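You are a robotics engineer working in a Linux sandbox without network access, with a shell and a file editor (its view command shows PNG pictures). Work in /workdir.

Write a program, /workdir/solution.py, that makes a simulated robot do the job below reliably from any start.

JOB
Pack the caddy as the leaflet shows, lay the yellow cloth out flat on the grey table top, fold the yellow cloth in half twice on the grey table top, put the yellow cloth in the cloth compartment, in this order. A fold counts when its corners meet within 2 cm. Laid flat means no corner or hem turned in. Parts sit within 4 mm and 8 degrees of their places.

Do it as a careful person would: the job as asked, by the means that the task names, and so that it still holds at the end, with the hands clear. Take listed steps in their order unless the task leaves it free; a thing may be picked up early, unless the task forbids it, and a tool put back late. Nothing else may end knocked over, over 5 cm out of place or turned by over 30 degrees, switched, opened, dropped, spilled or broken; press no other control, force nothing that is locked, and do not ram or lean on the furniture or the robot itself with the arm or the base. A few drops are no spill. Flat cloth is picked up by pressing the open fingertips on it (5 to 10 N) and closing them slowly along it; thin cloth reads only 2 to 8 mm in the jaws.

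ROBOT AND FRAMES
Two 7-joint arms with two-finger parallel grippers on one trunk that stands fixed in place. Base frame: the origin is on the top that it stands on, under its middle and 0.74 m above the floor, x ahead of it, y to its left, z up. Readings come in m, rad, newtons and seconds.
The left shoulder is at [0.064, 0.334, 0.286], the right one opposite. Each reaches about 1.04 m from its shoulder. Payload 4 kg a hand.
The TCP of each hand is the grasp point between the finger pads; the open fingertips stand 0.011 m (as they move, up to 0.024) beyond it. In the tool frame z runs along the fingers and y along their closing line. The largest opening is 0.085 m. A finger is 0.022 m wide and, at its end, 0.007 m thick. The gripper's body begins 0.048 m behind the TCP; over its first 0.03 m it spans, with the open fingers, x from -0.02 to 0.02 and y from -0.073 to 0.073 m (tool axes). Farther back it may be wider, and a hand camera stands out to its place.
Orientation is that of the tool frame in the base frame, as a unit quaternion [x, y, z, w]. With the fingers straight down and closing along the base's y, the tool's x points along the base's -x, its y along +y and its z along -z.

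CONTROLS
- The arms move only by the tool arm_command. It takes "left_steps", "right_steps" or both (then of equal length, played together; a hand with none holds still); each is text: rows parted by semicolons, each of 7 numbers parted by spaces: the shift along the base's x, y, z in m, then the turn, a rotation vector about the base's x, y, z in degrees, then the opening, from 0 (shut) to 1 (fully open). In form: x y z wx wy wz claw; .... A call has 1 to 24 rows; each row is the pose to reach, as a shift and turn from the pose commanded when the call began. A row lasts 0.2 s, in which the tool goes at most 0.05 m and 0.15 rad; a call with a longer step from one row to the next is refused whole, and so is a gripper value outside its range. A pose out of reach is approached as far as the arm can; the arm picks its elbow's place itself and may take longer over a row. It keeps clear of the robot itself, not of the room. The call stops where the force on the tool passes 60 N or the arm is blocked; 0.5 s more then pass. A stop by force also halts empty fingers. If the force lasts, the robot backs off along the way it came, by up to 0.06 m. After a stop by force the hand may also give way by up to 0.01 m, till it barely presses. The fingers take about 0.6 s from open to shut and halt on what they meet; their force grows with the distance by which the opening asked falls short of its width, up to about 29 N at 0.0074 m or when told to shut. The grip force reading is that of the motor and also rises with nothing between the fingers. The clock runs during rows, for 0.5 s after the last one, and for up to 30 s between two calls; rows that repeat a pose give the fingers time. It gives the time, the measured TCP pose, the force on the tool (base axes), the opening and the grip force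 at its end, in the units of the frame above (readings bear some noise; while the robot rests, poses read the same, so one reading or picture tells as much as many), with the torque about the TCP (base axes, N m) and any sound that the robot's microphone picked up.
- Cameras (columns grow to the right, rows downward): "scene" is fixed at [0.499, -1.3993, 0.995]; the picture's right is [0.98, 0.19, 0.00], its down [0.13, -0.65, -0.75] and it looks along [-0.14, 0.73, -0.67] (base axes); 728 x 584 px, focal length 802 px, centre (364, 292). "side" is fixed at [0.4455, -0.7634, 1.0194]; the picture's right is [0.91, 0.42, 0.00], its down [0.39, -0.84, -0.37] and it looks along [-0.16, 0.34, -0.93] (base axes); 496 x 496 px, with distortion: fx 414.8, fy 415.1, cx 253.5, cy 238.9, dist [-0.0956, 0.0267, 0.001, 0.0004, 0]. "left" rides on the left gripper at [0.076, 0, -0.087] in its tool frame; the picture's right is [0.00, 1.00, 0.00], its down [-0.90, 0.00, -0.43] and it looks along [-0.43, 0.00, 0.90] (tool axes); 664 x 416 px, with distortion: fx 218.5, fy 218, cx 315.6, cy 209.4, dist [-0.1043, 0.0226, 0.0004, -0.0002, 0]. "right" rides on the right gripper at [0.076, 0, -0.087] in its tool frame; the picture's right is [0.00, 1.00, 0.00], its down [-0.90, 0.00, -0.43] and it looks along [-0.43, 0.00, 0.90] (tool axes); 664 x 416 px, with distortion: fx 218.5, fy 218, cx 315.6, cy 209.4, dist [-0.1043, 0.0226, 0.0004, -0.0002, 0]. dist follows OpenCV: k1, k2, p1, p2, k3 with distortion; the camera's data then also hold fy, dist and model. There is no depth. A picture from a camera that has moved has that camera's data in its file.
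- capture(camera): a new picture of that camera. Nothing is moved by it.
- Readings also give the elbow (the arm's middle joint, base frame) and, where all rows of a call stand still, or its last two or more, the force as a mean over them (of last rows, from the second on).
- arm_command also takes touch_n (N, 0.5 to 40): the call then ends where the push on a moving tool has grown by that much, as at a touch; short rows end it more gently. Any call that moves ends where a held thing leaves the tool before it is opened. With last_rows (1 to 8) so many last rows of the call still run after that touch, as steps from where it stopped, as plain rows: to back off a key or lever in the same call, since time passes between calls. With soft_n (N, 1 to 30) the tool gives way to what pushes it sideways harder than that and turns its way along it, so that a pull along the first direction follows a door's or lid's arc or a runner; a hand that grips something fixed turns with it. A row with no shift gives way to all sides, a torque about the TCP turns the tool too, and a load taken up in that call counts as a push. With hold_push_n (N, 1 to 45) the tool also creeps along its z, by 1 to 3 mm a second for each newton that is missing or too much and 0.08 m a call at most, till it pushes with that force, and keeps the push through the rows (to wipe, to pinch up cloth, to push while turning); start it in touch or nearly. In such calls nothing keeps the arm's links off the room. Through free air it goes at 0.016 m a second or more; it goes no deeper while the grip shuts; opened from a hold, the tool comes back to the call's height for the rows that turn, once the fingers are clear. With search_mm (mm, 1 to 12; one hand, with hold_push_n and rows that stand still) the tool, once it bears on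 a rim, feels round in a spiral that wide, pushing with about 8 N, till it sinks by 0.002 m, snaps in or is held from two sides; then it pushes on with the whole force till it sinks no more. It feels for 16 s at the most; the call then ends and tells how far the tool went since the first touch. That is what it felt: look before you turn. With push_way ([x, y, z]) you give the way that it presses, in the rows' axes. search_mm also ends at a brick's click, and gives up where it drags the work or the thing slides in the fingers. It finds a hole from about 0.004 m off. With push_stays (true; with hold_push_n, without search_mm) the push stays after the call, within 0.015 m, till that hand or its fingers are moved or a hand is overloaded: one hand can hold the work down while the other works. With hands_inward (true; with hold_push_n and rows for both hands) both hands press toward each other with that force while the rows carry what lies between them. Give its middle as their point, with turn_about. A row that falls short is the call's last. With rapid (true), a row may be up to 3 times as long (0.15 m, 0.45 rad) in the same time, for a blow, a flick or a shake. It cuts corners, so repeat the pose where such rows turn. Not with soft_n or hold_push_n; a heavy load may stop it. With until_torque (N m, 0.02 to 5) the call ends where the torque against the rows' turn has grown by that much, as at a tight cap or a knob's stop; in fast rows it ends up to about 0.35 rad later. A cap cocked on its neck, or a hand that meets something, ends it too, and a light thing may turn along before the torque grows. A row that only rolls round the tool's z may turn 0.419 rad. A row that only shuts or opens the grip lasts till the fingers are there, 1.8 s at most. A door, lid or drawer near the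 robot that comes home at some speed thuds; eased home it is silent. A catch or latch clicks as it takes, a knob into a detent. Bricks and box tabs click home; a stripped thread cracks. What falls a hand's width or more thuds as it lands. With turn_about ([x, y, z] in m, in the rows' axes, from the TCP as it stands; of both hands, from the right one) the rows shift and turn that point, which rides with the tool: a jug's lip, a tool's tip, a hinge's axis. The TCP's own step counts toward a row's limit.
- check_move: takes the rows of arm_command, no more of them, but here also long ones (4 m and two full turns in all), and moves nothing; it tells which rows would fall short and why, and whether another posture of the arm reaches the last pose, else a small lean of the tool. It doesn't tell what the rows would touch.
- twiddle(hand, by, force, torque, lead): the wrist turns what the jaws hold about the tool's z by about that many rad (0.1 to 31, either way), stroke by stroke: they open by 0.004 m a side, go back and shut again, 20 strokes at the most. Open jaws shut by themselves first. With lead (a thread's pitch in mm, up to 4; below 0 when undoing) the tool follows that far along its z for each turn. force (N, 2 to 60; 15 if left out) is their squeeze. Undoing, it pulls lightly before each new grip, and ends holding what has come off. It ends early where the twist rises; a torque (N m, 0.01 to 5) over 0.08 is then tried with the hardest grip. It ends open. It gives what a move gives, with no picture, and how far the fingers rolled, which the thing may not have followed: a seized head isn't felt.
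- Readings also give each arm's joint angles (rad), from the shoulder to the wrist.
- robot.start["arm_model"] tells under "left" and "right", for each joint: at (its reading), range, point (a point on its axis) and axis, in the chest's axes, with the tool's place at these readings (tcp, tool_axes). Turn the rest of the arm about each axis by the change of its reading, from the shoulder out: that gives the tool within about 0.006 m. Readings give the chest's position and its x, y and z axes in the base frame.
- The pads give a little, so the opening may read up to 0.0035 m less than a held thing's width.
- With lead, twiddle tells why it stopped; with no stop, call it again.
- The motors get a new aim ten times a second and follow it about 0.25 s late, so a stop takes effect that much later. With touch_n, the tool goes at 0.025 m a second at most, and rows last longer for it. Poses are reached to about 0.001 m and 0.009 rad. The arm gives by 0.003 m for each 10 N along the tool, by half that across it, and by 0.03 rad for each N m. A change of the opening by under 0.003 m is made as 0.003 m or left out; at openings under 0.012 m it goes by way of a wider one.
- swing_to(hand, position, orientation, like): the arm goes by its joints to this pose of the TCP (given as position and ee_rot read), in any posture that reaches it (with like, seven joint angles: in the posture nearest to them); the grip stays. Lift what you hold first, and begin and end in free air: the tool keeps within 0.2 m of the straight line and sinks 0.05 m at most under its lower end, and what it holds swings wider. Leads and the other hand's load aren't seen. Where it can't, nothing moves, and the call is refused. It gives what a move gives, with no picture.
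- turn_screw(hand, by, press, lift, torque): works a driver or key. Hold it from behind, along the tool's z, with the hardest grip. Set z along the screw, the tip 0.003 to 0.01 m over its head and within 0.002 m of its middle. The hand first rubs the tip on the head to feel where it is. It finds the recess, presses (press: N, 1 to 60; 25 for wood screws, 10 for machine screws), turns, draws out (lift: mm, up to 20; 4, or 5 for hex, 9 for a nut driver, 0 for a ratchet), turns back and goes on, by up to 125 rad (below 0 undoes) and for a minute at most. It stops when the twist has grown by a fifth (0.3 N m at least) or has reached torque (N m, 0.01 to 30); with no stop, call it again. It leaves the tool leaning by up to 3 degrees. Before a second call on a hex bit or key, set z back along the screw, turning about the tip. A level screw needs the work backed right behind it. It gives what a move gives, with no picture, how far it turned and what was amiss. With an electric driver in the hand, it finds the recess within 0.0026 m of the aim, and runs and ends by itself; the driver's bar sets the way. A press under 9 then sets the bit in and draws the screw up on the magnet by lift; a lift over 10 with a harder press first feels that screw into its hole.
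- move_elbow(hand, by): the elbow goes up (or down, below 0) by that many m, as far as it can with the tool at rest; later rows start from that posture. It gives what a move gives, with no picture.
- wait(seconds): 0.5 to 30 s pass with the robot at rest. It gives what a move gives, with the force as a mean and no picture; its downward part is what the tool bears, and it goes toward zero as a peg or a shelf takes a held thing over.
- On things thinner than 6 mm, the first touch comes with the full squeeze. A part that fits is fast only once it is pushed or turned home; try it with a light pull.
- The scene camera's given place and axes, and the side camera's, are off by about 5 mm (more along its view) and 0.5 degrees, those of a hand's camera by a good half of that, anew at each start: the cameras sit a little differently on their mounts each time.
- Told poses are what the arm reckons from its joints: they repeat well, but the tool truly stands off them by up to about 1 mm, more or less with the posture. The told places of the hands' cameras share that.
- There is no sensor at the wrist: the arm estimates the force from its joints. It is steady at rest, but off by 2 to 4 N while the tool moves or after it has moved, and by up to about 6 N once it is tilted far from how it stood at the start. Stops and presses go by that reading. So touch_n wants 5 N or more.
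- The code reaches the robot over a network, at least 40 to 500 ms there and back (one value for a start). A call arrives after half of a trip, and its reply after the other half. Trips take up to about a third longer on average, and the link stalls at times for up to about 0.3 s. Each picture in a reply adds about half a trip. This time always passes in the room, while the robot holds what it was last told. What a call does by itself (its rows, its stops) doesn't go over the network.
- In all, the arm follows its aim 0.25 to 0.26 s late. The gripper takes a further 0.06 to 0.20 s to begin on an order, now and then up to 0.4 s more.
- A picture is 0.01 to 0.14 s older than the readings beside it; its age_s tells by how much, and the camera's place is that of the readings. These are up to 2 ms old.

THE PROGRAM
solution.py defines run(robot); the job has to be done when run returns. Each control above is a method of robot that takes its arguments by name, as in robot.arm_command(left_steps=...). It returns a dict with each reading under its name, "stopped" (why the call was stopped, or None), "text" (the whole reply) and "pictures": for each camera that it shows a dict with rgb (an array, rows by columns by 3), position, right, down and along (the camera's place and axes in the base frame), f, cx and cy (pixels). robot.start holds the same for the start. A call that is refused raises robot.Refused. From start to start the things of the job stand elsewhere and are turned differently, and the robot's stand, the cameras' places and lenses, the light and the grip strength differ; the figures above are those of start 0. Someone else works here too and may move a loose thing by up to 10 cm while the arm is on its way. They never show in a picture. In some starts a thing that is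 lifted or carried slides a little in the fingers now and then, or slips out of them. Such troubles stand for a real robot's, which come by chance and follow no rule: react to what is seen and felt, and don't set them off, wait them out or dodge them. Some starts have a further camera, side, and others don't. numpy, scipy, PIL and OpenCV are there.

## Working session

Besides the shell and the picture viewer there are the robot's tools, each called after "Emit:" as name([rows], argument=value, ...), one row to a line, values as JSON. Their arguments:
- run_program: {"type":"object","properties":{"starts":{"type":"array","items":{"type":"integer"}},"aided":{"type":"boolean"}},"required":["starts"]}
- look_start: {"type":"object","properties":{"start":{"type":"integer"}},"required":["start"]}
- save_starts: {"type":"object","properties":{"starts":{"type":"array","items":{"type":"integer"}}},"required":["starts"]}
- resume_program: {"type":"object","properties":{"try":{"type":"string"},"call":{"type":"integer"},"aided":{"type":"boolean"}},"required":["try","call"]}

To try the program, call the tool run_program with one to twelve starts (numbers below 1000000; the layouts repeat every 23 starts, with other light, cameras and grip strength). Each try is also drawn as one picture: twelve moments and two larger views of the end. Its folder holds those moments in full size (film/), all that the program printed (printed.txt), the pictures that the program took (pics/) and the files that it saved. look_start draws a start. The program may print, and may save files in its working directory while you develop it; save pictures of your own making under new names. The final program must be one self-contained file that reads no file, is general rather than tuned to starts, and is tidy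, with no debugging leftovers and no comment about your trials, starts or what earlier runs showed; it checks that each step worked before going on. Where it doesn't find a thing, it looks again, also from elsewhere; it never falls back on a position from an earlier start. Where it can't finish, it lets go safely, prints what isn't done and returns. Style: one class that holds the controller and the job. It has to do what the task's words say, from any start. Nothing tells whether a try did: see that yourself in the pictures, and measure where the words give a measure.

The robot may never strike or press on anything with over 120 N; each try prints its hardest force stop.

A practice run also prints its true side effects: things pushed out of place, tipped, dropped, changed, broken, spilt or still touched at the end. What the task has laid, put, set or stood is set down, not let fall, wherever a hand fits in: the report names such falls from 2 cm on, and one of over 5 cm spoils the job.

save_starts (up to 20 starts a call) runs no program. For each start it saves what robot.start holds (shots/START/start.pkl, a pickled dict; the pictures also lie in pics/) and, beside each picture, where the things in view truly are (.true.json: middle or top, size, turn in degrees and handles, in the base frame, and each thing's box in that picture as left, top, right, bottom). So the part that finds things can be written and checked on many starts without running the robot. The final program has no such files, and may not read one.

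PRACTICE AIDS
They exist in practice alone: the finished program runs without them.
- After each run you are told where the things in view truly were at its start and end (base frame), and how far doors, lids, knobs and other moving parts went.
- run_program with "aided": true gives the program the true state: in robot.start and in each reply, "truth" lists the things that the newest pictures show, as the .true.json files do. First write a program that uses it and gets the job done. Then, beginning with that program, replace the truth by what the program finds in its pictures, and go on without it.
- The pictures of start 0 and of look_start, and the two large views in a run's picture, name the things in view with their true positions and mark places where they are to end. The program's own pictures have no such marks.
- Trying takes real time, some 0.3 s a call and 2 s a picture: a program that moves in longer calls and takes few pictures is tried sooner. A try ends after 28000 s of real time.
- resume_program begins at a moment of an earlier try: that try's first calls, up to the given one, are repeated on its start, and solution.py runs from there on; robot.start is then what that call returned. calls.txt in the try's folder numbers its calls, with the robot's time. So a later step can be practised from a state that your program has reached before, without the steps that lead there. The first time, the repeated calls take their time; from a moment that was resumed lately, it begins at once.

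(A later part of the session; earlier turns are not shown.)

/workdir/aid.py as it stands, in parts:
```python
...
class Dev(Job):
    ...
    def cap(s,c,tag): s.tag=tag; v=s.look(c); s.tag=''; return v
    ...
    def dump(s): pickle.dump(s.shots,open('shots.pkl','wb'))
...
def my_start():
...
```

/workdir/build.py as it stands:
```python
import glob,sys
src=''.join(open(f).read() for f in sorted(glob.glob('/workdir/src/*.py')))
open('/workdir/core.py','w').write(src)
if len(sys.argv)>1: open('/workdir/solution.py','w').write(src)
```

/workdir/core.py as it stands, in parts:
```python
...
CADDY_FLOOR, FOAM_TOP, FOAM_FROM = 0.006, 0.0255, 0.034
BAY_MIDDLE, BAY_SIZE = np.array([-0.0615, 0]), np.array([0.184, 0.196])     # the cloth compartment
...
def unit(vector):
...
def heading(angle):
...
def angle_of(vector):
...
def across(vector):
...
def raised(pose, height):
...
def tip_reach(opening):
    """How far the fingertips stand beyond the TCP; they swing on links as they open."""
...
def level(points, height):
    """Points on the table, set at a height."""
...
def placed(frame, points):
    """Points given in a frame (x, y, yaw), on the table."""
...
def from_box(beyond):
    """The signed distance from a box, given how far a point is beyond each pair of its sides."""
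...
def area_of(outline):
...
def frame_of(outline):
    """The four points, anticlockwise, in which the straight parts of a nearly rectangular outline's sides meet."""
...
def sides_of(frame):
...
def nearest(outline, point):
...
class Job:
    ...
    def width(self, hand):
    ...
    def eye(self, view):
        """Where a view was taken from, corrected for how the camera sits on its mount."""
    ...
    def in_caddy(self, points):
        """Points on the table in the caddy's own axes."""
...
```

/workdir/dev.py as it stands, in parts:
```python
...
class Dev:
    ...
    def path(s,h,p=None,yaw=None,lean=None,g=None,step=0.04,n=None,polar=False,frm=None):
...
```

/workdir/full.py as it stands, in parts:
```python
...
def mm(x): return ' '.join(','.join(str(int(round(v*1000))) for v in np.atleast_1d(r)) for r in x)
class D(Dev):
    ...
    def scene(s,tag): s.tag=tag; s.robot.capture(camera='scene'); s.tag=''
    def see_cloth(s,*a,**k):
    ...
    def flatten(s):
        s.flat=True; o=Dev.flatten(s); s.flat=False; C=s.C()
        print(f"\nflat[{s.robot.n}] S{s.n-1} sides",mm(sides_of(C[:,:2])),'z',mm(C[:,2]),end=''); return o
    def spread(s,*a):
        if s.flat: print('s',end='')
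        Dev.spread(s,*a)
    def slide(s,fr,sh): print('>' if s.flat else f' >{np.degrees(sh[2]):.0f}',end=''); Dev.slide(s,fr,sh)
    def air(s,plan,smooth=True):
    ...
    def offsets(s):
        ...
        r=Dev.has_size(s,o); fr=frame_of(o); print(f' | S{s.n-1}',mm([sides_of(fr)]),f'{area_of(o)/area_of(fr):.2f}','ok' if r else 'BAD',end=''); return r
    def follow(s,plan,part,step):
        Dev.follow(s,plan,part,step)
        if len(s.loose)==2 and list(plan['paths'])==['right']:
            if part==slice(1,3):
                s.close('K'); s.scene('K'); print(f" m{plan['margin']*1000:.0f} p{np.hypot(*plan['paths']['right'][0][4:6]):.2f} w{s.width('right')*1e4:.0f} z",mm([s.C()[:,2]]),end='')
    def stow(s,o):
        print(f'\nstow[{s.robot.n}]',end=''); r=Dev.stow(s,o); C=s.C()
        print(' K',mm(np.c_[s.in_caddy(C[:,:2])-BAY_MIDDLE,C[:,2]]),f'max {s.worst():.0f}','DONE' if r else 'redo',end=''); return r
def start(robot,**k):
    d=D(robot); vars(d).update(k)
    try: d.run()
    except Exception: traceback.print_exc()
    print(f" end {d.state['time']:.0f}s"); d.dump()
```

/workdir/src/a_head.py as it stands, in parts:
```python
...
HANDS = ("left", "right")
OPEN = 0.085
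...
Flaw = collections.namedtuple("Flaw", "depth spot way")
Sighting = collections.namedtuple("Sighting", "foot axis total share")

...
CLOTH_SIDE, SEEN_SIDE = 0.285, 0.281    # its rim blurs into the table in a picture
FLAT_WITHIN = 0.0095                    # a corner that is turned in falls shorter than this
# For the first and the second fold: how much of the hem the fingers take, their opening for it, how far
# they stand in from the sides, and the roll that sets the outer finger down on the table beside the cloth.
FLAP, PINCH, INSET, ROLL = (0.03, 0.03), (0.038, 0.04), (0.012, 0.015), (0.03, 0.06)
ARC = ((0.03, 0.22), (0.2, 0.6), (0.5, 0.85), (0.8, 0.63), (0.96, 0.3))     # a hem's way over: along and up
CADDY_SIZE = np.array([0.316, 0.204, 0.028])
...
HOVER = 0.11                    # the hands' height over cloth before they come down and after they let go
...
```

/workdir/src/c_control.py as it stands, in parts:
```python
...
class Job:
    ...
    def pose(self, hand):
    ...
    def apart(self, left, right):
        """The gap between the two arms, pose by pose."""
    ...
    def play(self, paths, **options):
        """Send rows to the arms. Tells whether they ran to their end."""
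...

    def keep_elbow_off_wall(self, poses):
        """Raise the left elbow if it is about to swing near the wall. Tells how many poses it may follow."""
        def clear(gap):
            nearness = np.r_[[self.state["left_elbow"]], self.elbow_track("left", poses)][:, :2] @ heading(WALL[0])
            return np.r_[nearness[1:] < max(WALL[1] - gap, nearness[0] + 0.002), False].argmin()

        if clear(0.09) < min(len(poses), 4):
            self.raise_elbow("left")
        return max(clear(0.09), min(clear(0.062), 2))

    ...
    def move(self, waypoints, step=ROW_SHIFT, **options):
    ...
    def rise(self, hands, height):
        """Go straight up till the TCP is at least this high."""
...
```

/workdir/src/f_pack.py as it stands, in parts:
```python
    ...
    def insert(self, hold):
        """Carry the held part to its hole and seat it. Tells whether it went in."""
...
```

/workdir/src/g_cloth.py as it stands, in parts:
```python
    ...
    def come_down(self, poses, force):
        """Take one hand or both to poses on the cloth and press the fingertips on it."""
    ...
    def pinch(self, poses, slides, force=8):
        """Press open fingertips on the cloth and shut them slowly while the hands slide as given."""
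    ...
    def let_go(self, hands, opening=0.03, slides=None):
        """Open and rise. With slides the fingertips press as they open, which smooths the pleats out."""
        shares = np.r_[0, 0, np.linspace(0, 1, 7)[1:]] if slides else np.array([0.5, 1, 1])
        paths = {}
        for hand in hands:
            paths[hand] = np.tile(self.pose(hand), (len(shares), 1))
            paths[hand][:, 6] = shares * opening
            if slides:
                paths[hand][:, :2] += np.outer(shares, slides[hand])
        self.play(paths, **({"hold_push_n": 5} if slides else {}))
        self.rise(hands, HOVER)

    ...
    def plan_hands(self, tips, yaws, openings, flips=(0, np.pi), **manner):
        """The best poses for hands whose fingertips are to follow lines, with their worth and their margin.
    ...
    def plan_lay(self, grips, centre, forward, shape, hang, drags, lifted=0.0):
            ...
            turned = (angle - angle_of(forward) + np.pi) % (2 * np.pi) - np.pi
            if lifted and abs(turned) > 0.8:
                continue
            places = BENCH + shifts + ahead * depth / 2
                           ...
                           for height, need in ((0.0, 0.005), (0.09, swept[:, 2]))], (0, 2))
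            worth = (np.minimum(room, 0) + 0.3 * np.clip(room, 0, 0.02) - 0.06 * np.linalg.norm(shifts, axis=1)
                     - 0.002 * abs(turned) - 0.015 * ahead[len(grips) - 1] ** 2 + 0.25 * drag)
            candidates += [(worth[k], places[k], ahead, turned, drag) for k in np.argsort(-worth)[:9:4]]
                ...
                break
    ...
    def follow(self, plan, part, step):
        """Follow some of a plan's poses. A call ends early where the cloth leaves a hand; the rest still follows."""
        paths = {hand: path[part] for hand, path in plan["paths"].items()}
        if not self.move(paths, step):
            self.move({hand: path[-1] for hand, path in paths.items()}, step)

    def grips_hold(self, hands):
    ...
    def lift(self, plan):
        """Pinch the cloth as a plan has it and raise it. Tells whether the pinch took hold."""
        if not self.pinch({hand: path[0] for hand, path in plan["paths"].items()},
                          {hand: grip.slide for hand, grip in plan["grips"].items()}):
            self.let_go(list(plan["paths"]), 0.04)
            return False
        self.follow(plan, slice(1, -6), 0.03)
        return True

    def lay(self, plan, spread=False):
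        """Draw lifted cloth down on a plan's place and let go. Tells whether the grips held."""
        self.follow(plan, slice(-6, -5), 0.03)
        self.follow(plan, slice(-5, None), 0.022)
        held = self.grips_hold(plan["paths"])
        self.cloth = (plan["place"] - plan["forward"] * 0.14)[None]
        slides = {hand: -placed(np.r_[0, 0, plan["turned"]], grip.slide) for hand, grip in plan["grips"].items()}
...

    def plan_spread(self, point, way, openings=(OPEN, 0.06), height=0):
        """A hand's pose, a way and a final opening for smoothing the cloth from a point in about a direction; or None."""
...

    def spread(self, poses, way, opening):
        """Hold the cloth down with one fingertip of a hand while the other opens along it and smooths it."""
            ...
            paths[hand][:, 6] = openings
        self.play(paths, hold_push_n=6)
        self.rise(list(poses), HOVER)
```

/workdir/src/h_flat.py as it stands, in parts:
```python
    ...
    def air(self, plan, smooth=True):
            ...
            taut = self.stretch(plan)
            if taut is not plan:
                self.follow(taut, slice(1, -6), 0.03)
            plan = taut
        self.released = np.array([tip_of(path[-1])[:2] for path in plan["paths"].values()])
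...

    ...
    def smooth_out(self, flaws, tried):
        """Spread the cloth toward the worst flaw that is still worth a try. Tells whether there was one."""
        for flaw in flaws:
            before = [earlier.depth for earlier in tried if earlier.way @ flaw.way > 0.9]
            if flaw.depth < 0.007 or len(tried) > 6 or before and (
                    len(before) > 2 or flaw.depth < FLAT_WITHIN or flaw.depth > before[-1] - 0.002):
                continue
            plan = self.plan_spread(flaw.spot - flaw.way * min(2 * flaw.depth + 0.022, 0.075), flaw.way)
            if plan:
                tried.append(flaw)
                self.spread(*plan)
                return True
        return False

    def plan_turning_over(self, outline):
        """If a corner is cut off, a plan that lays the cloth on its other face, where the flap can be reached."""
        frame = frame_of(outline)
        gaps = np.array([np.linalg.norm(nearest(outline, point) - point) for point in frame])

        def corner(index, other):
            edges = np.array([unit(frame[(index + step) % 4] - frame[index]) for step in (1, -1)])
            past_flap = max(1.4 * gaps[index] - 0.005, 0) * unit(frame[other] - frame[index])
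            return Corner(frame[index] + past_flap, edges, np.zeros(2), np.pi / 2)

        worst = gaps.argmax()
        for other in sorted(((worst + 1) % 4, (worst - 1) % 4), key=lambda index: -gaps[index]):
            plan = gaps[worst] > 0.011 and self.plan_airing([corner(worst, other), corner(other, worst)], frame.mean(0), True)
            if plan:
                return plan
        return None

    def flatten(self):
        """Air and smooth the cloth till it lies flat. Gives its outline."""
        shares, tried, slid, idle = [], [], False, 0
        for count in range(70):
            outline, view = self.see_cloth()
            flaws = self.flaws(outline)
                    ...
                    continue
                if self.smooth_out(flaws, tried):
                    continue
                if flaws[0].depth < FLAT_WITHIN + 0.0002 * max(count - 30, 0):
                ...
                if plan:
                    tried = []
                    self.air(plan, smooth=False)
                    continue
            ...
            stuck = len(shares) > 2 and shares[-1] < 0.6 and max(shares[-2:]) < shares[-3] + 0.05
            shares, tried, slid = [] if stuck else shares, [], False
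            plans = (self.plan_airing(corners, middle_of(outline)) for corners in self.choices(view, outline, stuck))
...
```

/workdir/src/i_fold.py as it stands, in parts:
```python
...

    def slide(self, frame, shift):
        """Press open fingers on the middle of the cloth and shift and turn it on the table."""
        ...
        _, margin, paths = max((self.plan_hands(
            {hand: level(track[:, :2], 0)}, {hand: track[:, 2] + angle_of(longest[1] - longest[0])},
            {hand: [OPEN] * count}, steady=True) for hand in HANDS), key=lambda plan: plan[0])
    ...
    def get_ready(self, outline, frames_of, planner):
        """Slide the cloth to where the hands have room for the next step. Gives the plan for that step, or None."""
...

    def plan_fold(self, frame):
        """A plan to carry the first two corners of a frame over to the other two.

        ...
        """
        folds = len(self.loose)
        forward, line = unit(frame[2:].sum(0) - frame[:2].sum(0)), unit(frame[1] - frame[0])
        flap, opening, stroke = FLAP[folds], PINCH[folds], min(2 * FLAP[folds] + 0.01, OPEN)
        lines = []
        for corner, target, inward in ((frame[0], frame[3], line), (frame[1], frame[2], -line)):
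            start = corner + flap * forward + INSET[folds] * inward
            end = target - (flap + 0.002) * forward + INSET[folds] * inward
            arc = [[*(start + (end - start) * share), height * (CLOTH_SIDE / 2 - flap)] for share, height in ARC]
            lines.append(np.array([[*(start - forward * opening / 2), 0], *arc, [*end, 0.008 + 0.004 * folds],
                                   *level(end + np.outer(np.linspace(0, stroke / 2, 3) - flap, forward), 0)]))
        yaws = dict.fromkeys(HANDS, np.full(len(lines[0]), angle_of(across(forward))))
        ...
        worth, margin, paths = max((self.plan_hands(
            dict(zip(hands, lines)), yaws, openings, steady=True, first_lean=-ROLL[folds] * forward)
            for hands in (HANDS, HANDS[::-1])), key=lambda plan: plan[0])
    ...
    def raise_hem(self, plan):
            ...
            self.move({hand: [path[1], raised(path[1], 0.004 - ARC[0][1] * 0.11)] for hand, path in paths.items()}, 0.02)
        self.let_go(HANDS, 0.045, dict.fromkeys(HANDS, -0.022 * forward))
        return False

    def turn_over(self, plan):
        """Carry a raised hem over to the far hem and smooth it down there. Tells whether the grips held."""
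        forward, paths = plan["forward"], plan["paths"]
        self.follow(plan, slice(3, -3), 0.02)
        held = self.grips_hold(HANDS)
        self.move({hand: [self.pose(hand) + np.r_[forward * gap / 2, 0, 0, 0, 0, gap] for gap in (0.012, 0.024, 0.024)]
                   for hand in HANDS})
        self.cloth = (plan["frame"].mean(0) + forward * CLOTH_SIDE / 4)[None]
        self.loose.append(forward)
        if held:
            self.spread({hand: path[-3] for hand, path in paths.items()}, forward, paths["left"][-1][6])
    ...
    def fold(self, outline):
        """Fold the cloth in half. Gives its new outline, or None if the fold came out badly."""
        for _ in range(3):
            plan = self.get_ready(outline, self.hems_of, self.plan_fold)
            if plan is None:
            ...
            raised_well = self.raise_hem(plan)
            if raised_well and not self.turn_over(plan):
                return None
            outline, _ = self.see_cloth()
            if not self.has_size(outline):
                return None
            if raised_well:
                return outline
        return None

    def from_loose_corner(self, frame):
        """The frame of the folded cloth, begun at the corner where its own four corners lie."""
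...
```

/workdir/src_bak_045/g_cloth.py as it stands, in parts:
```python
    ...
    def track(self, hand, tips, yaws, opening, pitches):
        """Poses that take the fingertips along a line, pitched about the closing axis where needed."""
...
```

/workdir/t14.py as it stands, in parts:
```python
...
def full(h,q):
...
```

View /workdir/v/a.png

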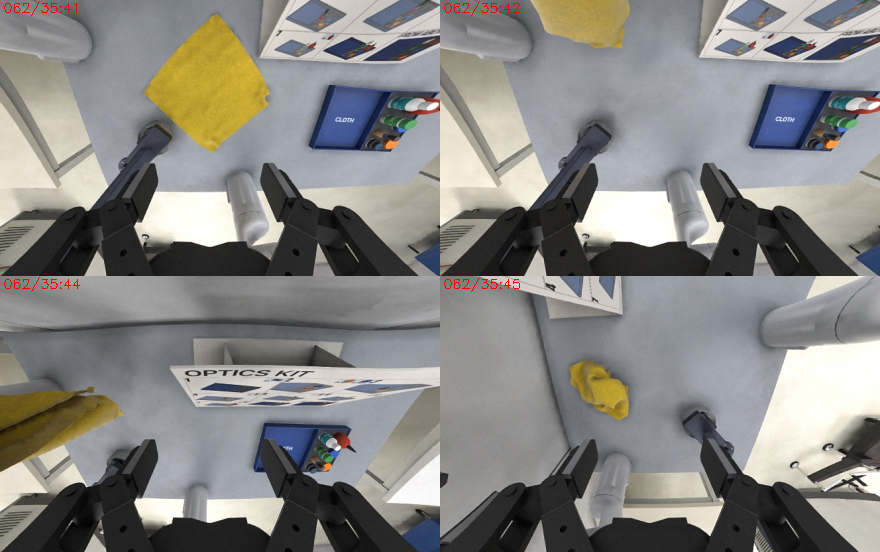

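```bash
cd /workdir && cat runs/0[456]*/log.txt | grep -o "stopped in row.*" | sed 's/row [0-9]*//; s/(left hand)\|(right hand)//; s/[0-9]\+ N/N/' | cut -c1-90 | sort | uniq -c | sort -rn | head -6; cp -r src src_bak_062; python3 - <<'E'
import re
def sub(f,a,b,n=1):
    s=open('src/'+f).read(); assert s.count(a)>=1,(f,a); assert n==0 or s.count(a)==n,(f,a,s.count(a)); open('src/'+f,'w').write(s.replace(a,b))
# constants
sub('a_head.py','''# For the first and the second fold: how much of the hem the fingers take, their opening for it, how far
# they stand in from the sides, and the roll that sets the outer finger down on the table beside the cloth.
FLAP, PINCH, INSET, ROLL = (0.03, 0.03), (0.038, 0.04), (0.012, 0.015), (0.03, 0.06)
''','''FOLDS = (Hem(0.041, 0.034, 0.013, 0), Hem(0.052, 0.04, 0.018, 0))
''')
sub('a_head.py','''Sighting = collections''','''# A pinch on a hem: how far in the inner finger stands, the opening, how far the fingers stand in from the
# cloth's side, and the roll that lowers the outer finger.
Hem = collections.namedtuple("Hem", "flap opening inset roll")
Sighting = collections''')
# follow
sub('g_cloth.py','''        """Follow some of a plan's poses. A call ends early where the cloth leaves a hand; the rest still follows."""
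        paths = {hand: path[part] for hand, path in plan["paths"].items()}
        if not self.move(paths, step):
            self.move({hand: path[-1] for hand, path in paths.items()}, step)
''','''        """Follow some of a plan's poses, also past where the cloth leaves a hand. Tells whether the way was free."""
        paths = {hand: path[part] for hand, path in plan["paths"].items()}
        if not self.move(paths, step) and not self.obstructed():
            self.move({hand: path[-1] for hand, path in paths.items()}, step)
        return not self.obstructed()
''')
sub('c_control.py','''    def keep_elbow_off_wall(''','''    def obstructed(self):
        return any(word in str(self.state.get("stopped")) for word in ("limit", "blocked"))

    def keep_elbow_off_wall(''')
sub('g_cloth.py','''        """Pinch the cloth as a plan has it and raise it. Tells whether the pinch took hold."""
        if not self.pinch({hand: path[0] for hand, path in plan["paths"].items()},
                          {hand: grip.slide for hand, grip in plan["grips"].items()}):
            self.let_go(list(plan["paths"]), 0.04)
            return False
        self.follow(plan, slice(1, -6), 0.03)
        return True
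''','''        """Pinch the cloth as a plan has it and raise it. Lets go and tells so if that fails."""
        if (self.pinch({hand: path[0] for hand, path in plan["paths"].items()},
                       {hand: grip.slide for hand, grip in plan["grips"].items()})
                and self.follow(plan, slice(1, -6), 0.03)):
            return True
        self.let_go(list(plan["paths"]), 0.04)
        return False
''')
sub('g_cloth.py','''        self.follow(plan, slice(-6, -5), 0.03)
        self.follow(plan, slice(-5, None), 0.022)
        held = self.grips_hold(plan["paths"])
''','''        held = (self.follow(plan, slice(-6, -5), 0.03) and self.follow(plan, slice(-5, None), 0.022)
                and self.grips_hold(plan["paths"]))
''')
# leaflet corner kept out of the sweep
sub('g_cloth.py','''            worth = (np.minimum(room, 0) + 0.3 * np.clip(room, 0, 0.02) - 0.06 * np.linalg.norm(shifts, axis=1)
''','''            to_leaflet = (self.leaflet[:2] - places) @ np.c_[across(ahead), ahead] + (0, (depth + drag) / 2)
            snag = from_box(np.abs(to_leaflet) - (shape[:, 0].max(), (depth + drag) / 2))
            worth = (np.minimum(room, 0) + 0.3 * np.clip(room, 0, 0.02) + 1.5 * np.minimum(snag - 0.02, 0)
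                     - 0.06 * np.linalg.norm(shifts, axis=1)
''')
# spread: free the fingers before rising
sub('g_cloth.py','''        self.play(paths, hold_push_n=6)
        self.rise(list(poses), HOVER)
''','''        self.play(paths, hold_push_n=6)
        # Cloth may have caught behind a wide open finger; it comes free as the finger moves in.
        loose = {hand: raised(np.r_[self.pose(hand)[:6], opening - 0.015], 0.016) for hand in poses}
        self.move({hand: [np.r_[pose[:6], opening], pose, pose, raised(pose, HOVER - pose[2])] for hand, pose in loose.items()})
''')
sub('g_cloth.py','openings=(OPEN, 0.06)','openings=(0.08, 0.06)')
# let_go with pressing
sub('g_cloth.py','''        shares = np.r_[0, 0, np.linspace(0, 1, 7)[1:]] if slides else''','''        shares = np.r_[0, np.linspace(0, 1, 1 + int(opening / 0.0065))] if slides else''')
sub('g_cloth.py','''                paths[hand][:, :2] += np.outer(shares, slides[hand])
''','''                paths[hand][:, :2] += np.outer(shares, slides[hand])
                paths[hand][:, 2] += tip_reach(shares * opening) - tip_reach(0)
''')
# flatten
sub('h_flat.py','''        for flaw in flaws:
            before = [earlier.depth for earlier in tried if earlier.way @ flaw.way > 0.9]
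            if flaw.depth < 0.007 or len(tried) > 6 or before and (
                    len(before) > 2 or flaw.depth < FLAT_WITHIN or flaw.depth > before[-1] - 0.002):
                continue
            plan = self.plan_spread(flaw.spot - flaw.way * min(2 * flaw.depth + 0.022, 0.075), flaw.way)
            if plan:
                tried.append(flaw)
                self.spread(*plan)
                return True
        return False
''','''        for flaw in flaws:
            before = [earlier.depth for earlier in tried if earlier.way @ flaw.way > 0.9]
            spent = before and (len(before) > 2 or flaw.depth < FLAT_WITHIN or flaw.depth > before[-1] - 0.002)
            if flaw.depth < 0.007 or len(tried) > 6 or spent and flaw.depth > 0.013:
                break
            plan = not spent and self.plan_spread(flaw.spot - flaw.way * min(2 * flaw.depth + 0.022, 0.075), flaw.way)
            if plan:
                tried.append(flaw)
                self.spread(*plan)
                return True
        return False

    def pull_taut(self, outline, pulled):
        """Press on the two corners that lie too near each other and draw them apart. Tells whether there were any."""
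        frame = frame_of(outline)
        spots = np.array([nearest(outline, corner) + 0.026 * unit(frame.mean(0) - corner) for corner in frame])
        lines = [Flaw(SEEN_SIDE * (np.sqrt(2) if b - a == 2 else 1) - np.linalg.norm(frame[b] - frame[a]),
                      spots[[a, b]], unit(frame[b] - frame[a])) for a, b in itertools.combinations(range(4), 2)]
        for line in sorted(lines, key=lambda line: -line.depth):
            before = [earlier.depth for earlier in pulled if abs(earlier.way @ line.way) > 0.9
                      and np.linalg.norm((earlier.spot - line.spot).mean(0)) < 0.06]
            if line.depth < 0.007 or len(pulled) > 4 or before and line.depth > before[-1] - 0.004:
                continue
            pull = line.depth / 2 + (0.001 if np.linalg.norm(line.spot[1] - line.spot[0]) > CLOTH_SIDE else 0.004)
            tips = [level(spot + np.outer(np.linspace(0, sign * pull, 5), line.way), 0) for spot, sign in zip(line.spot, (-1, 1))]
            _, margin, paths = max((self.plan_hands(
                dict(zip(hands, tips)), dict.fromkeys(HANDS, np.full(5, angle_of(line.way) + turn)), dict.fromkeys(HANDS, 0),
                steady=True) for hands in (HANDS, HANDS[::-1]) for turn in (0, np.pi / 2)), key=lambda plan: plan[0])
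            if margin > 0 and self.come_down({hand: path[0] for hand, path in paths.items()}, 5):
                self.play({hand: path - path[0] + self.pose(hand) for hand, path in paths.items()}, hold_push_n=5)
                pulled.append(line)
                return True
        return False
''')
sub('h_flat.py','''        shares, tried, slid, idle = [], [], False, 0
''','''        shares, tried, pulled, slid, idle = [], [], [], False, 0
''')
sub('h_flat.py','''                if self.smooth_out(flaws, tried):
''','''                whole = max(np.linalg.norm(nearest(outline, corner) - corner) for corner in frame) < 0.014
                if whole and self.pull_taut(outline, pulled) or self.smooth_out(flaws, tried):
''')
sub('h_flat.py','''                    tried = []
''','''                    tried, pulled = [], []
''')
sub('h_flat.py','shares, tried, slid = [] if stuck else shares, [], False','shares, tried, pulled, slid = [] if stuck else shares, [], [], False')
sub('h_flat.py','''            if taut is not plan:
                self.follow(taut, slice(1, -6), 0.03)
''','''            if taut is not plan and not self.follow(taut, slice(1, -6), 0.03):
                self.let_go(HANDS, 0.04)
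                return
''')
# folds
sub('i_fold.py','''    def plan_fold(self, frame):
''','''    def plan_fold(self, frame, hem):
''')
sub('i_fold.py','''        folds = len(self.loose)
        forward, line = unit(frame[2:].sum(0) - frame[:2].sum(0)), unit(frame[1] - frame[0])
        flap, opening, stroke = FLAP[folds], PINCH[folds], min(2 * FLAP[folds] + 0.01, OPEN)
''','''        forward, line = unit(frame[2:].sum(0) - frame[:2].sum(0)), unit(frame[1] - frame[0])
        flap, opening = hem.flap, hem.opening
        behind = max(flap - opening, 0) + 0.026
        stroke = min(behind + flap + 0.008, 0.082)
''')
sub('i_fold.py','''            start = corner + flap * forward + INSET[folds] * inward
            end = target - (flap + 0.002) * forward + INSET[folds] * inward
''','''            start = corner + flap * forward + hem.inset * inward
            end = target - (flap + 0.002) * forward + (hem.inset - 0.002) * inward
''')
sub('i_fold.py','0.008 + 0.004 * folds','0.008 + 0.004 * len(self.loose)')
sub('i_fold.py','np.linspace(0, stroke / 2, 3) - flap','np.linspace(0, stroke / 2, 3) - behind')
sub('i_fold.py','first_lean=-ROLL[folds] * forward','first_lean=-hem.roll * forward')
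sub('i_fold.py','self.get_ready(outline, self.hems_of, self.plan_fold)','self.get_ready(outline, self.hems_of, lambda frame: self.plan_fold(frame, FOLDS[len(self.loose)]))')
sub('i_fold.py','''        self.let_go(HANDS, 0.045, dict.fromkeys(HANDS, -0.022 * forward))
''','''        self.let_go(HANDS, 0.045, dict.fromkeys(HANDS, -0.0225 * forward))
''')
sub('i_fold.py','''        self.follow(plan, slice(3, -3), 0.02)
        held = self.grips_hold(HANDS)
''','''        held = self.follow(plan, slice(3, -3), 0.02) and self.grips_hold(HANDS)
''')
sub('i_fold.py','''        self.cloth = (plan["frame"].mean(0) + forward * CLOTH_SIDE / 4)[None]
        self.loose.append(forward)
''','''        self.cloth = (plan["frame"].mean(0) + forward * CLOTH_SIDE / 4)[None]
''')
sub('i_fold.py','''            if raised_well and not self.turn_over(plan):
                return None
''','''            if raised_well:
                self.loose.append(plan["forward"])
                if not self.turn_over(plan):
                    return None
''')
E
python3 build.py; cat dryrun.py | head -30; cat dry_all.sh; cat /tmp/h.py
```

```text
    273 stopped in  : the force on the tool changed by as much as was asked; the commanded 
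    215 stopped in  : the force on the tool changed by as much as was asked; the commanded
    144 stopped in  : the force on the tool changed by as much as was asked; the commanded p
     46 stopped in  : it sank and bears again, or is held from two sides; the commanded pos
     23 stopped in  : the held thing left the tool; the commanded pose is now the measured 
     11 stopped in  : the held thing left the tool; the commanded pose is now the measured o
"""dry run of solution.py: kinematic robot, synthetic cloth frame. usage: dryrun.py start [yaw x y]"""
import os,sys,copy
from ca import *
import dry,aid,solution
from aid import true_room
st=int(sys.argv[1]); A=list(map(float,sys.argv[2:]))+[0,.22,0][len(sys.argv)-2:]
S0=shots('041_start1')[6]
FR=[placed(np.r_[A[1],A[2],np.radians(A[0])],np.array([(1,1),(-1,1),(-1,-1),(1,-1)])*.1405)]; OWN=[FR[0].copy()]
def truth(): return [dict(name='yellow cloth',own_corners=level(OWN[0],.05).tolist(),lies_open=1)]
class Rob(dry.R):
    start=Fake(st).start
    def capture(s,camera): return {'pictures':{camera:S0['pic']},'truth':truth()}
    def arm_command(s,**k):
        r=dry.R.arm_command(s,**k); r.pop('truth',None); return r
rob=Rob(None)
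def survey(d): true_room(d,layout(st)); d.packed=list(PARTS); d.cloth=np.array([[.15,-.18]]); d.rise(HANDS,.36); d.go_home()
def see(d,*a,**k):
    d.rise(HANDS,HOVER); d.go_home(); v=d.look(); d.cloth=evenly(FR[0],.002); return d.cloth,v
J=core.Job; _s,_t,_l=J.slide,J.turn_over,J.let_go
def slide(d,fr,sh):
    c=d.cloth; _s(d,fr,sh)
    if c is d.cloth: return print(' NOSLIDE',end='')
    m=FR[0].mean(0); FR[0]=moved(FR[0],sh); OWN[0]=placed(np.r_[m,0]+sh,OWN[0]-m)
def turn_over(d,plan):
    r=_t(d,plan); f=plan['forward']; m=FR[0].mean(0)
    for X,k in((FR,1),(OWN,2)): X[0]=X[0]-k*np.outer(np.minimum((X[0]-m)@f,0),f)
    return r
def let_go(d,hands,opening=.03,slides=None):
    _l(d,hands,opening,slides)
    if opening==.024: FR[0]=placed(d.caddy,BAY_MIDDLE+np.array([(1,1),(-1,1),(-1,-1),(1,-1)])*.071)
f(){ for k in $@; do echo $k $(HOOK=/tmp/h.py timeout 100 python3 dryrun.py $k $(((k*17+${Y:-0})%90)) .23 0.0 2>&1 | tr '\n' ' ' | sed -E 's/\| [-0-9, ]*(max 0 )?//g; s/w20(,20)? (lying 0.00 )?z [50,]*//g; s/sides.*z 50 50 50 50//; s/K -?[0-9].*max 0//; s/S[0-9]+ [0-9,]* 1.00//g; s/V . packed 0s ..//; s/\[[0-9]+\]//g; s/97g1//g; s/ ok//g; s/end 0s//; s/flat S.//'); done; }
f 0 2 4 6 8 10 12 14 16 18 20 22 > /tmp/d1.txt & f 1 3 5 7 9 11 13 15 17 19 21 > /tmp/d2.txt; wait; cut -c1-${W:-400} /tmp/d1.txt /tmp/d2.txt
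_c=J.come_down
def come_down(d,poses,f):
    r=_c(d,poses,f)
    if not r:
        g={h:raised(p,HOVER-p[2]) for h,p in poses.items()}
        print('\nCD fail',{h:np.round(p,2) for h,p in poses.items()},'slack',[d.slack(h,p) for h,p in g.items()],d.margin({h:p[None] for h,p in g.items()}),'now',[np.round(d.pose(h),2) for h in HANDS]); raise core.Unfinished('x')
    return r
J.come_down=come_down
_g=J.get_ready
def get_ready(d,o,f,p):
    r=_g(d,o,f,p)
    if r is None:
        fr=f(frame_of(d.cloth))[0]; P=p(fr); print('\nNOPLAN',fr.mean(0),fr[0]-fr.mean(0),P['margin'],P['worth'],d.caddy,d.leaflet)
        for h,q in P['paths'].items(): print(h,np.round(d.slack(h,q),3),np.round(np.hypot(*q[:,4:6].T),2))
    return r
J.get_ready=get_ready
_sl=J.slide
def slide2(d,fr,sh):
    c=d.cloth; _sl(d,fr,sh)
    if c is d.cloth: print('\nfrom',fr.mean(0),sh,np.degrees(angle_of(fr[1]-fr[0])))
J.slide=slide2
```

```bash
cd /workdir && cat runs/0[456]*/log.txt | grep -o "stopped in row.*" | grep -c "limit\|blocked"; cat > lab2.py <<'E'
"""experiments on folds, unfolding and carrying; no packing"""
from full import *
def g(C): return np.linalg.norm(C[:,None,:2]-C[:,:2],axis=2).max()*1000
class L(D):
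    TWICE=False; CAP=880
    def peek(s): s.scene('p'); return s.C()
    def pull_taut(s,o,p):
        n=len(p); r=Dev.pull_taut(s,o,p)
        if r: print(f"{'X' if np.linalg.norm(p[-1].spot[1]-p[-1].spot[0])>.285 else 'P'}{p[-1].depth*1000:.0f}",end='')
        return r
    wiping=False
    def spread(s,*a):
        if s.wiping: s.rise(HANDS,HOVER); s.peek(); print(' |',s.offsets(),end='')
        D.spread(s,*a)
    def turn_over(s,plan):
        s.wiping=True; r=D.turn_over(s,plan); s.wiping=False; return r
    def unfold(s,o):
        way=s.loose.pop(); fr=frame_of(o); fr=np.roll(fr,-np.argmax((fr+np.roll(fr,-1,0))@way),0)
        fr[2:]+=unit(fr[2:]-fr[1::-1])*0+np.array([unit(v) for v in fr[2:]-fr[1::-1]])*.135
        plan=s.plan_fold(fr,Hem(.03,.04,.016,s.PEEL[len(s.loose)])); P=plan['paths']; f=plan['forward']
        print(f"\nU{len(s.loose)+1} m{plan['margin']*1000:.0f}",end='')
        if plan['margin']<-.003: return None
        if not s.pinch({h:p[0] for h,p in P.items()},dict.fromkeys(HANDS,f*.02)): print(' no grip',end=''); s.let_go(HANDS,.04); return None
        s.follow(plan,slice(1,3),.02); print(' z',mm([s.peek()[:,2]]),end=''); Dev.turn_over(s,plan); s.cloth=fr.mean(0)[None]
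        o,_=s.see_cloth(); print(f' S{s.n-1} {area_of(o)/.285**2:.2f}',mm([sides_of(frame_of(o))]),end='')
        return o if area_of(o)>(.42 if s.loose else .8)*.285**2 else None
    KINDS={'a':(.055,.06,1),'b':(.055,.055,0),'c':(.03,.085,0),'d':(.047,.048,1)}
    def plan_carry(s,frame,kind,floor):
        d,w,along=s.KINDS[kind]
        middle,bay=frame.mean(0),placed(s.caddy,BAY_MIDDLE); outward=unit(frame[0]-middle); first=frame[0]-d*outward; start=first-along*w/2*outward; plans=[]
        for q in range(4):
            ahead=heading(s.caddy[2]+np.pi/4+q*np.pi/2); turn=(angle_of(ahead)-angle_of(outward)+np.pi)%(2*np.pi)-np.pi
            r=(start-middle)@outward; end=bay+(r-.005)*ahead; hang=r+.1
            keys=[(first,0,floor),(start-.003*outward,0,floor+.025),(start-.23*hang*outward,0,floor+.06),(start-.4*hang*outward,0,.7*hang+floor),(start-.4*hang*outward,0,.22)]
            mid=keys[-1][0]
            keys+=[(mid+(end-hang*ahead-mid)*k,turn*k,.22) for k in np.linspace(0,1,9)[1:]]
            keys+=[(end-b*hang*ahead,turn,CADDY_FLOOR+h*hang+.01) for b,h in((1,1),(.76,.68),(.26,.15),(0,0))]
            worth,margin,paths=s.plan_hands({'right':np.array([[*p,h] for p,_,h in keys])},{'right':angle_of(outward)+along*np.pi/2+np.array([k[1] for k in keys])},{'right':w},upright=2)
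            plans.append(dict(worth=worth,margin=margin,paths=paths,frame=frame,forward=ahead,outward=outward))
        return max(plans,key=lambda p:p['worth'])
    def carry(s,o,kind,floor):
        d,w,along=s.KINDS[kind]; print(f'\n {kind}[{s.robot.n}] {g(s.C()):.0f}',end='')
        pl=lambda fr:s.plan_carry(fr,kind,floor)
        plan=pl(s.from_loose_corner(frame_of(o))[0]) if floor else s.get_ready(o,s.from_loose_corner,pl)
        if plan is None or plan['margin']<-.006: print(' noplan',end=''); return None
        path,ahead=plan['paths']['right'],plan['forward']
        ok=s.pinch({'right':path[0]},{'right':-along*w/2*plan['outward']})
        s.follow(plan,slice(1,3),.02); C=s.peek(); s.cap('right','K'); print(f" p{np.hypot(*path[0][4:6]):.1f},{np.hypot(*path[-1][4:6]):.1f} w{s.width('right')*1e4:.0f} z",mm([C[:,2]]),end='')
        s.follow(plan,slice(3,-4),.03); s.follow(plan,slice(-4,None),.02)
        s.cloth=placed(s.caddy,BAY_MIDDLE)[None]; s.loose=[heading(angle_of(ahead)+t) for t in(np.pi/4,-np.pi/4)]
        if kind=='c': s.let_go(['right'],.024)
        else: s.let_go(['right'],w+.006,{'right':along*(w+.006)/2*ahead})
        print(f' -> {g(s.peek()):.0f}',end='')
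        K=s.C()[:,:2].mean(0)
        if kind=='c' or s.WIPE:
            p=s.plan_spread(K-.075*ahead,ahead,(.07,.06),CADDY_FLOOR)
            if p: s.spread(*p)
        o,_=s.see_cloth(); C=s.C(); E=C[:,:2]-placed(s.caddy,BAY_MIDDLE); fr=frame_of(o)
        print(f' -> {g(C):.0f} S{s.n-1} K',mm(np.c_[E@ahead,E@across(ahead),C[:,2]]),'|',mm([sides_of(fr)]),f"in {-1000*from_box(np.abs(s.in_caddy(o)-BAY_MIDDLE)-BAY_SIZE/2).max():.0f}",end='')
        if g(C)>32: return None
        if from_box(np.abs(s.in_caddy(o)-BAY_MIDDLE)-BAY_SIZE/2).max()>-.006:
            turn=(s.caddy[2]-angle_of(fr[1]-fr[0])+np.pi/4)%(np.pi/2)-np.pi/4
            s.slide(fr,np.r_[placed(s.caddy,BAY_MIDDLE)-fr.mean(0),turn],CADDY_FLOOR); o,_=s.see_cloth()
        return o
    def pairs(s):
        C=s.C()[:,:2]; D_=np.linalg.norm(C[:,None]-C,axis=2)+np.eye(4); return D_.min(1).max()*1000
    def pack(s): pass
    def fold_once(s,o):
        n=len(s.loose); r=s.fold(o); return (r if r is not None else s.cloth),len(s.loose)>n
    def put_cloth_away(s):
        k=my_start()//3; redo=0
        while True:
            s.loose=[]; o=s.flatten(); o,done=s.fold_once(o)
            if not done: continue
            if s.pairs()<16:
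                o,done=s.fold_once(o)
                if done and g(s.C())<24:
                    for i in range(6):
                        o=s.carry(o,'abcd'[k%4],CADDY_FLOOR*(i>0)); k+=1
                        if o is None: break
                    print(); continue
            while s.loose and o is not None: o=s.unfold(o)
            print()
def start(robot,**k):
    d=L(robot); vars(d).update(k)
    try: d.run()
    except Exception: traceback.print_exc()
    print(f" end {d.state['time']:.0f}s"); d.dump()
E
python3 - <<'E'
def sub(f,a,b):
    s=open(f).read(); assert s.count(a)==1,(f,a,s.count(a)); open(f,'w').write(s.replace(a,b))
sub('src/i_fold.py','def slide(self, frame, shift):','def slide(self, frame, shift, floor=0):')
sub('src/i_fold.py','{hand: level(track[:, :2], 0)}','{hand: level(track[:, :2], floor)}')
sub('full.py',"def slide(s,fr,sh): print('>' if s.flat else f' >{np.degrees(sh[2]):.0f}',end=''); Dev.slide(s,fr,sh)","def slide(s,fr,sh,*a): print('>' if s.flat else f' >{np.degrees(sh[2]):.0f}',end=''); Dev.slide(s,fr,sh,*a)")
sub('full.py',"print(f\"\\nf{len(s.loose)+1}[{s.robot.n}] m","print(f\"\\nf{len(s.loose)+1}[{s.robot.n}]{s.state['time']:.0f}s m")
E
cat > solution.py <<'E'
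import sys; sys.path.insert(0,'/workdir')
from lab2 import *
def run(robot):
    v=my_start()%3
    core.FOLDS=[(Hem(.041,.034,.013,0),Hem(.052,.04,.02,0)),(Hem(.044,.034,.013,0),Hem(.046,.036,.02,0)),(Hem(.038,.03,.013,0),Hem(.033,.043,.021,.06))][v]
    print('V',v,end=' '); start(robot,PEEL=[(-.005,-.022),(0,0),(-.025,-.01)][v],WIPE=my_start()%2)
E
python3 build.py; sed -n 30,60p dryrun.py; sed -n 1,200p src/f_pack.py | grep -n -A32 "def survey"
```

```text
14
    if opening==.024: FR[0]=placed(d.caddy,BAY_MIDDLE+np.array([(1,1),(-1,1),(-1,-1),(1,-1)])*.071)
J.slide,J.turn_over,J.let_go=slide,turn_over,let_go; J.left_lying=lambda d,h,s:[d.look(x) for x in h] and 0
def air(d,*a,**k): raise core.Unfinished('AIR')
J.air=air
if os.environ.get('HOOK'): exec(open(os.environ['HOOK']).read())
_i=aid.Dev.__init__
def init(d,r): _i(d,r); rob.j=d
aid.Dev.__init__=init
J.survey=survey; J.see_cloth=see; J.pack=lambda *a,**k:True
os.makedirs(f'/tmp/dry_start{st}',exist_ok=True); os.chdir(f'/tmp/dry_start{st}'); solution.run(rob)
20:    def survey(self):
21-        """Find the caddy, the leaflet and the parts, and learn how the right camera sits."""
22-        self.rise(HANDS, LOOK_HEIGHT)
23-        self.travel({hand: self.home(hand) for hand in HANDS})
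24-        views = []
25-        for view in self.lookouts():
26-            views.append(view)
27-            if self.caddy is None:
28-                self.caddy = self.find_caddy(view)
29-            if self.caddy is not None and len(views) > 1 and self.find_leaflet(views):
30-                break
31-        else:
32-            raise Unfinished("the caddy and the leaflet were not found")
33-        for view in views[::-1]:
34-            self.note_parts(view)
35-        self.cloth = np.concatenate([self.cloth_spots(view) for view in views])
36-        close = []
37-        for view in self.views_round(placed(self.caddy, (0.095, 0)), 0.14):
38-            close.append(view)
39-            if len(close) >= 4 and self.calibrate(close):
40-                return
41-        if not self.calibrate(close):
42-            raise Unfinished("the caddy's holes could not be made out")
43-
44-    def cloth_spots(self, view):
45-        """Spots on the table that a picture shows the cloth on."""
46-        mask = cv2.erode((self.evidence(view, "yellow") > 0.5).astype(np.uint8), np.ones((5, 5), np.uint8))
47-        pixels = np.argwhere(mask[::4, ::4])[:, ::-1] * 4
48-        return self.cast(view, pixels, 0.005) if len(pixels) else np.zeros((0, 2))
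49-
50-    def follow_caddy(self, view):
51-        frame = self.find_caddy(view)
52-        if frame is not None and np.linalg.norm(frame[:2] - self.caddy[:2]) > 0.008:
```

```bash
cd /workdir && python3 - <<'E'
s=open('full.py').read(); a=s.index("    def follow(s,plan,part,step):"); b=s.index("    def stow(s,o):"); open('full.py','w').write(s[:a]+s[b:])
E
(SHEAR=1 timeout 100 python3 -u dryrun.py 1 20 .22 0.03 2>&1 | cut -c1-200 | head -14) & (SHEAR=1 HOOK=/tmp/h2.py timeout 100 python3 -u dryrun.py 5 40 .22 0.03 2>&1 | cut -c1-200 | head -8); wait
```

```text
V 2  94g11> 94g11P17 94g11X15 97g1
flat[28] S3 sides 281 281 281 281 z 50 50 50 50
f1[28]0s m10 p 0.0 0.1 w20,20 lying 0.00 z 50,50 | -281,0,50 -281,0,50 | 0,0,50 0,0,50  | S4 140,281,141,281 1.00 ok
U1 m2 z 50,50,50,50 S5 0.24 70,281,70,281
 24ANot done: lay out, fold and stow the cloth (AIR).
 end 0s
V 1  94g11X17 94g11P14 97g1
flat[24] S2 sides 281 281 281 281 z 50 50 50 50 >-17
f1[34]0s m11 p 0.0 0.0 w20,20 lying 0.00 z 50,50 | -281,0,50 -281,0,50 | 0,0,50 0,0,50  | S4 140,281,140,281 1.00 ok
f2[57]0s m2 p 0.0 0.3 w20,20 lying 0.00 z 50,50 | 0,0,50 0,0,50 -281,0,50 -281,0,50 max 281 | 0,0,50 0,0,50 0,0,50 0,0,50 max 0  | S5 140,140,140,140 1.00 ok
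 a[80] 0 p0.0,0.0 w20 z 50,50,50,50 -> 0 -> 0 S6 K 124,0,50 124,0,50 124,0,50 124,0,50 | 142,142,142,142 in 4 >-0
 b[107] 0 p0.0,0.0 w20 z 50,50,50,50 -> 0 -> 0 S8 K 124,0,50 124,0,50 124,0,50 124,0,50 | 142,142,142,142 in 4 >-0
 c[133] 0 noplan
 25ANot done: lay out, fold and stow the cloth (AIR).
 end 0s
```

```bash
cd /workdir && sed -i "s/print(' noplan',end=''); return None/print(' noplan',end=''); return o if floor else None/" lab2.py && python3 -c "import lab2"
```

```text
(no output)
```

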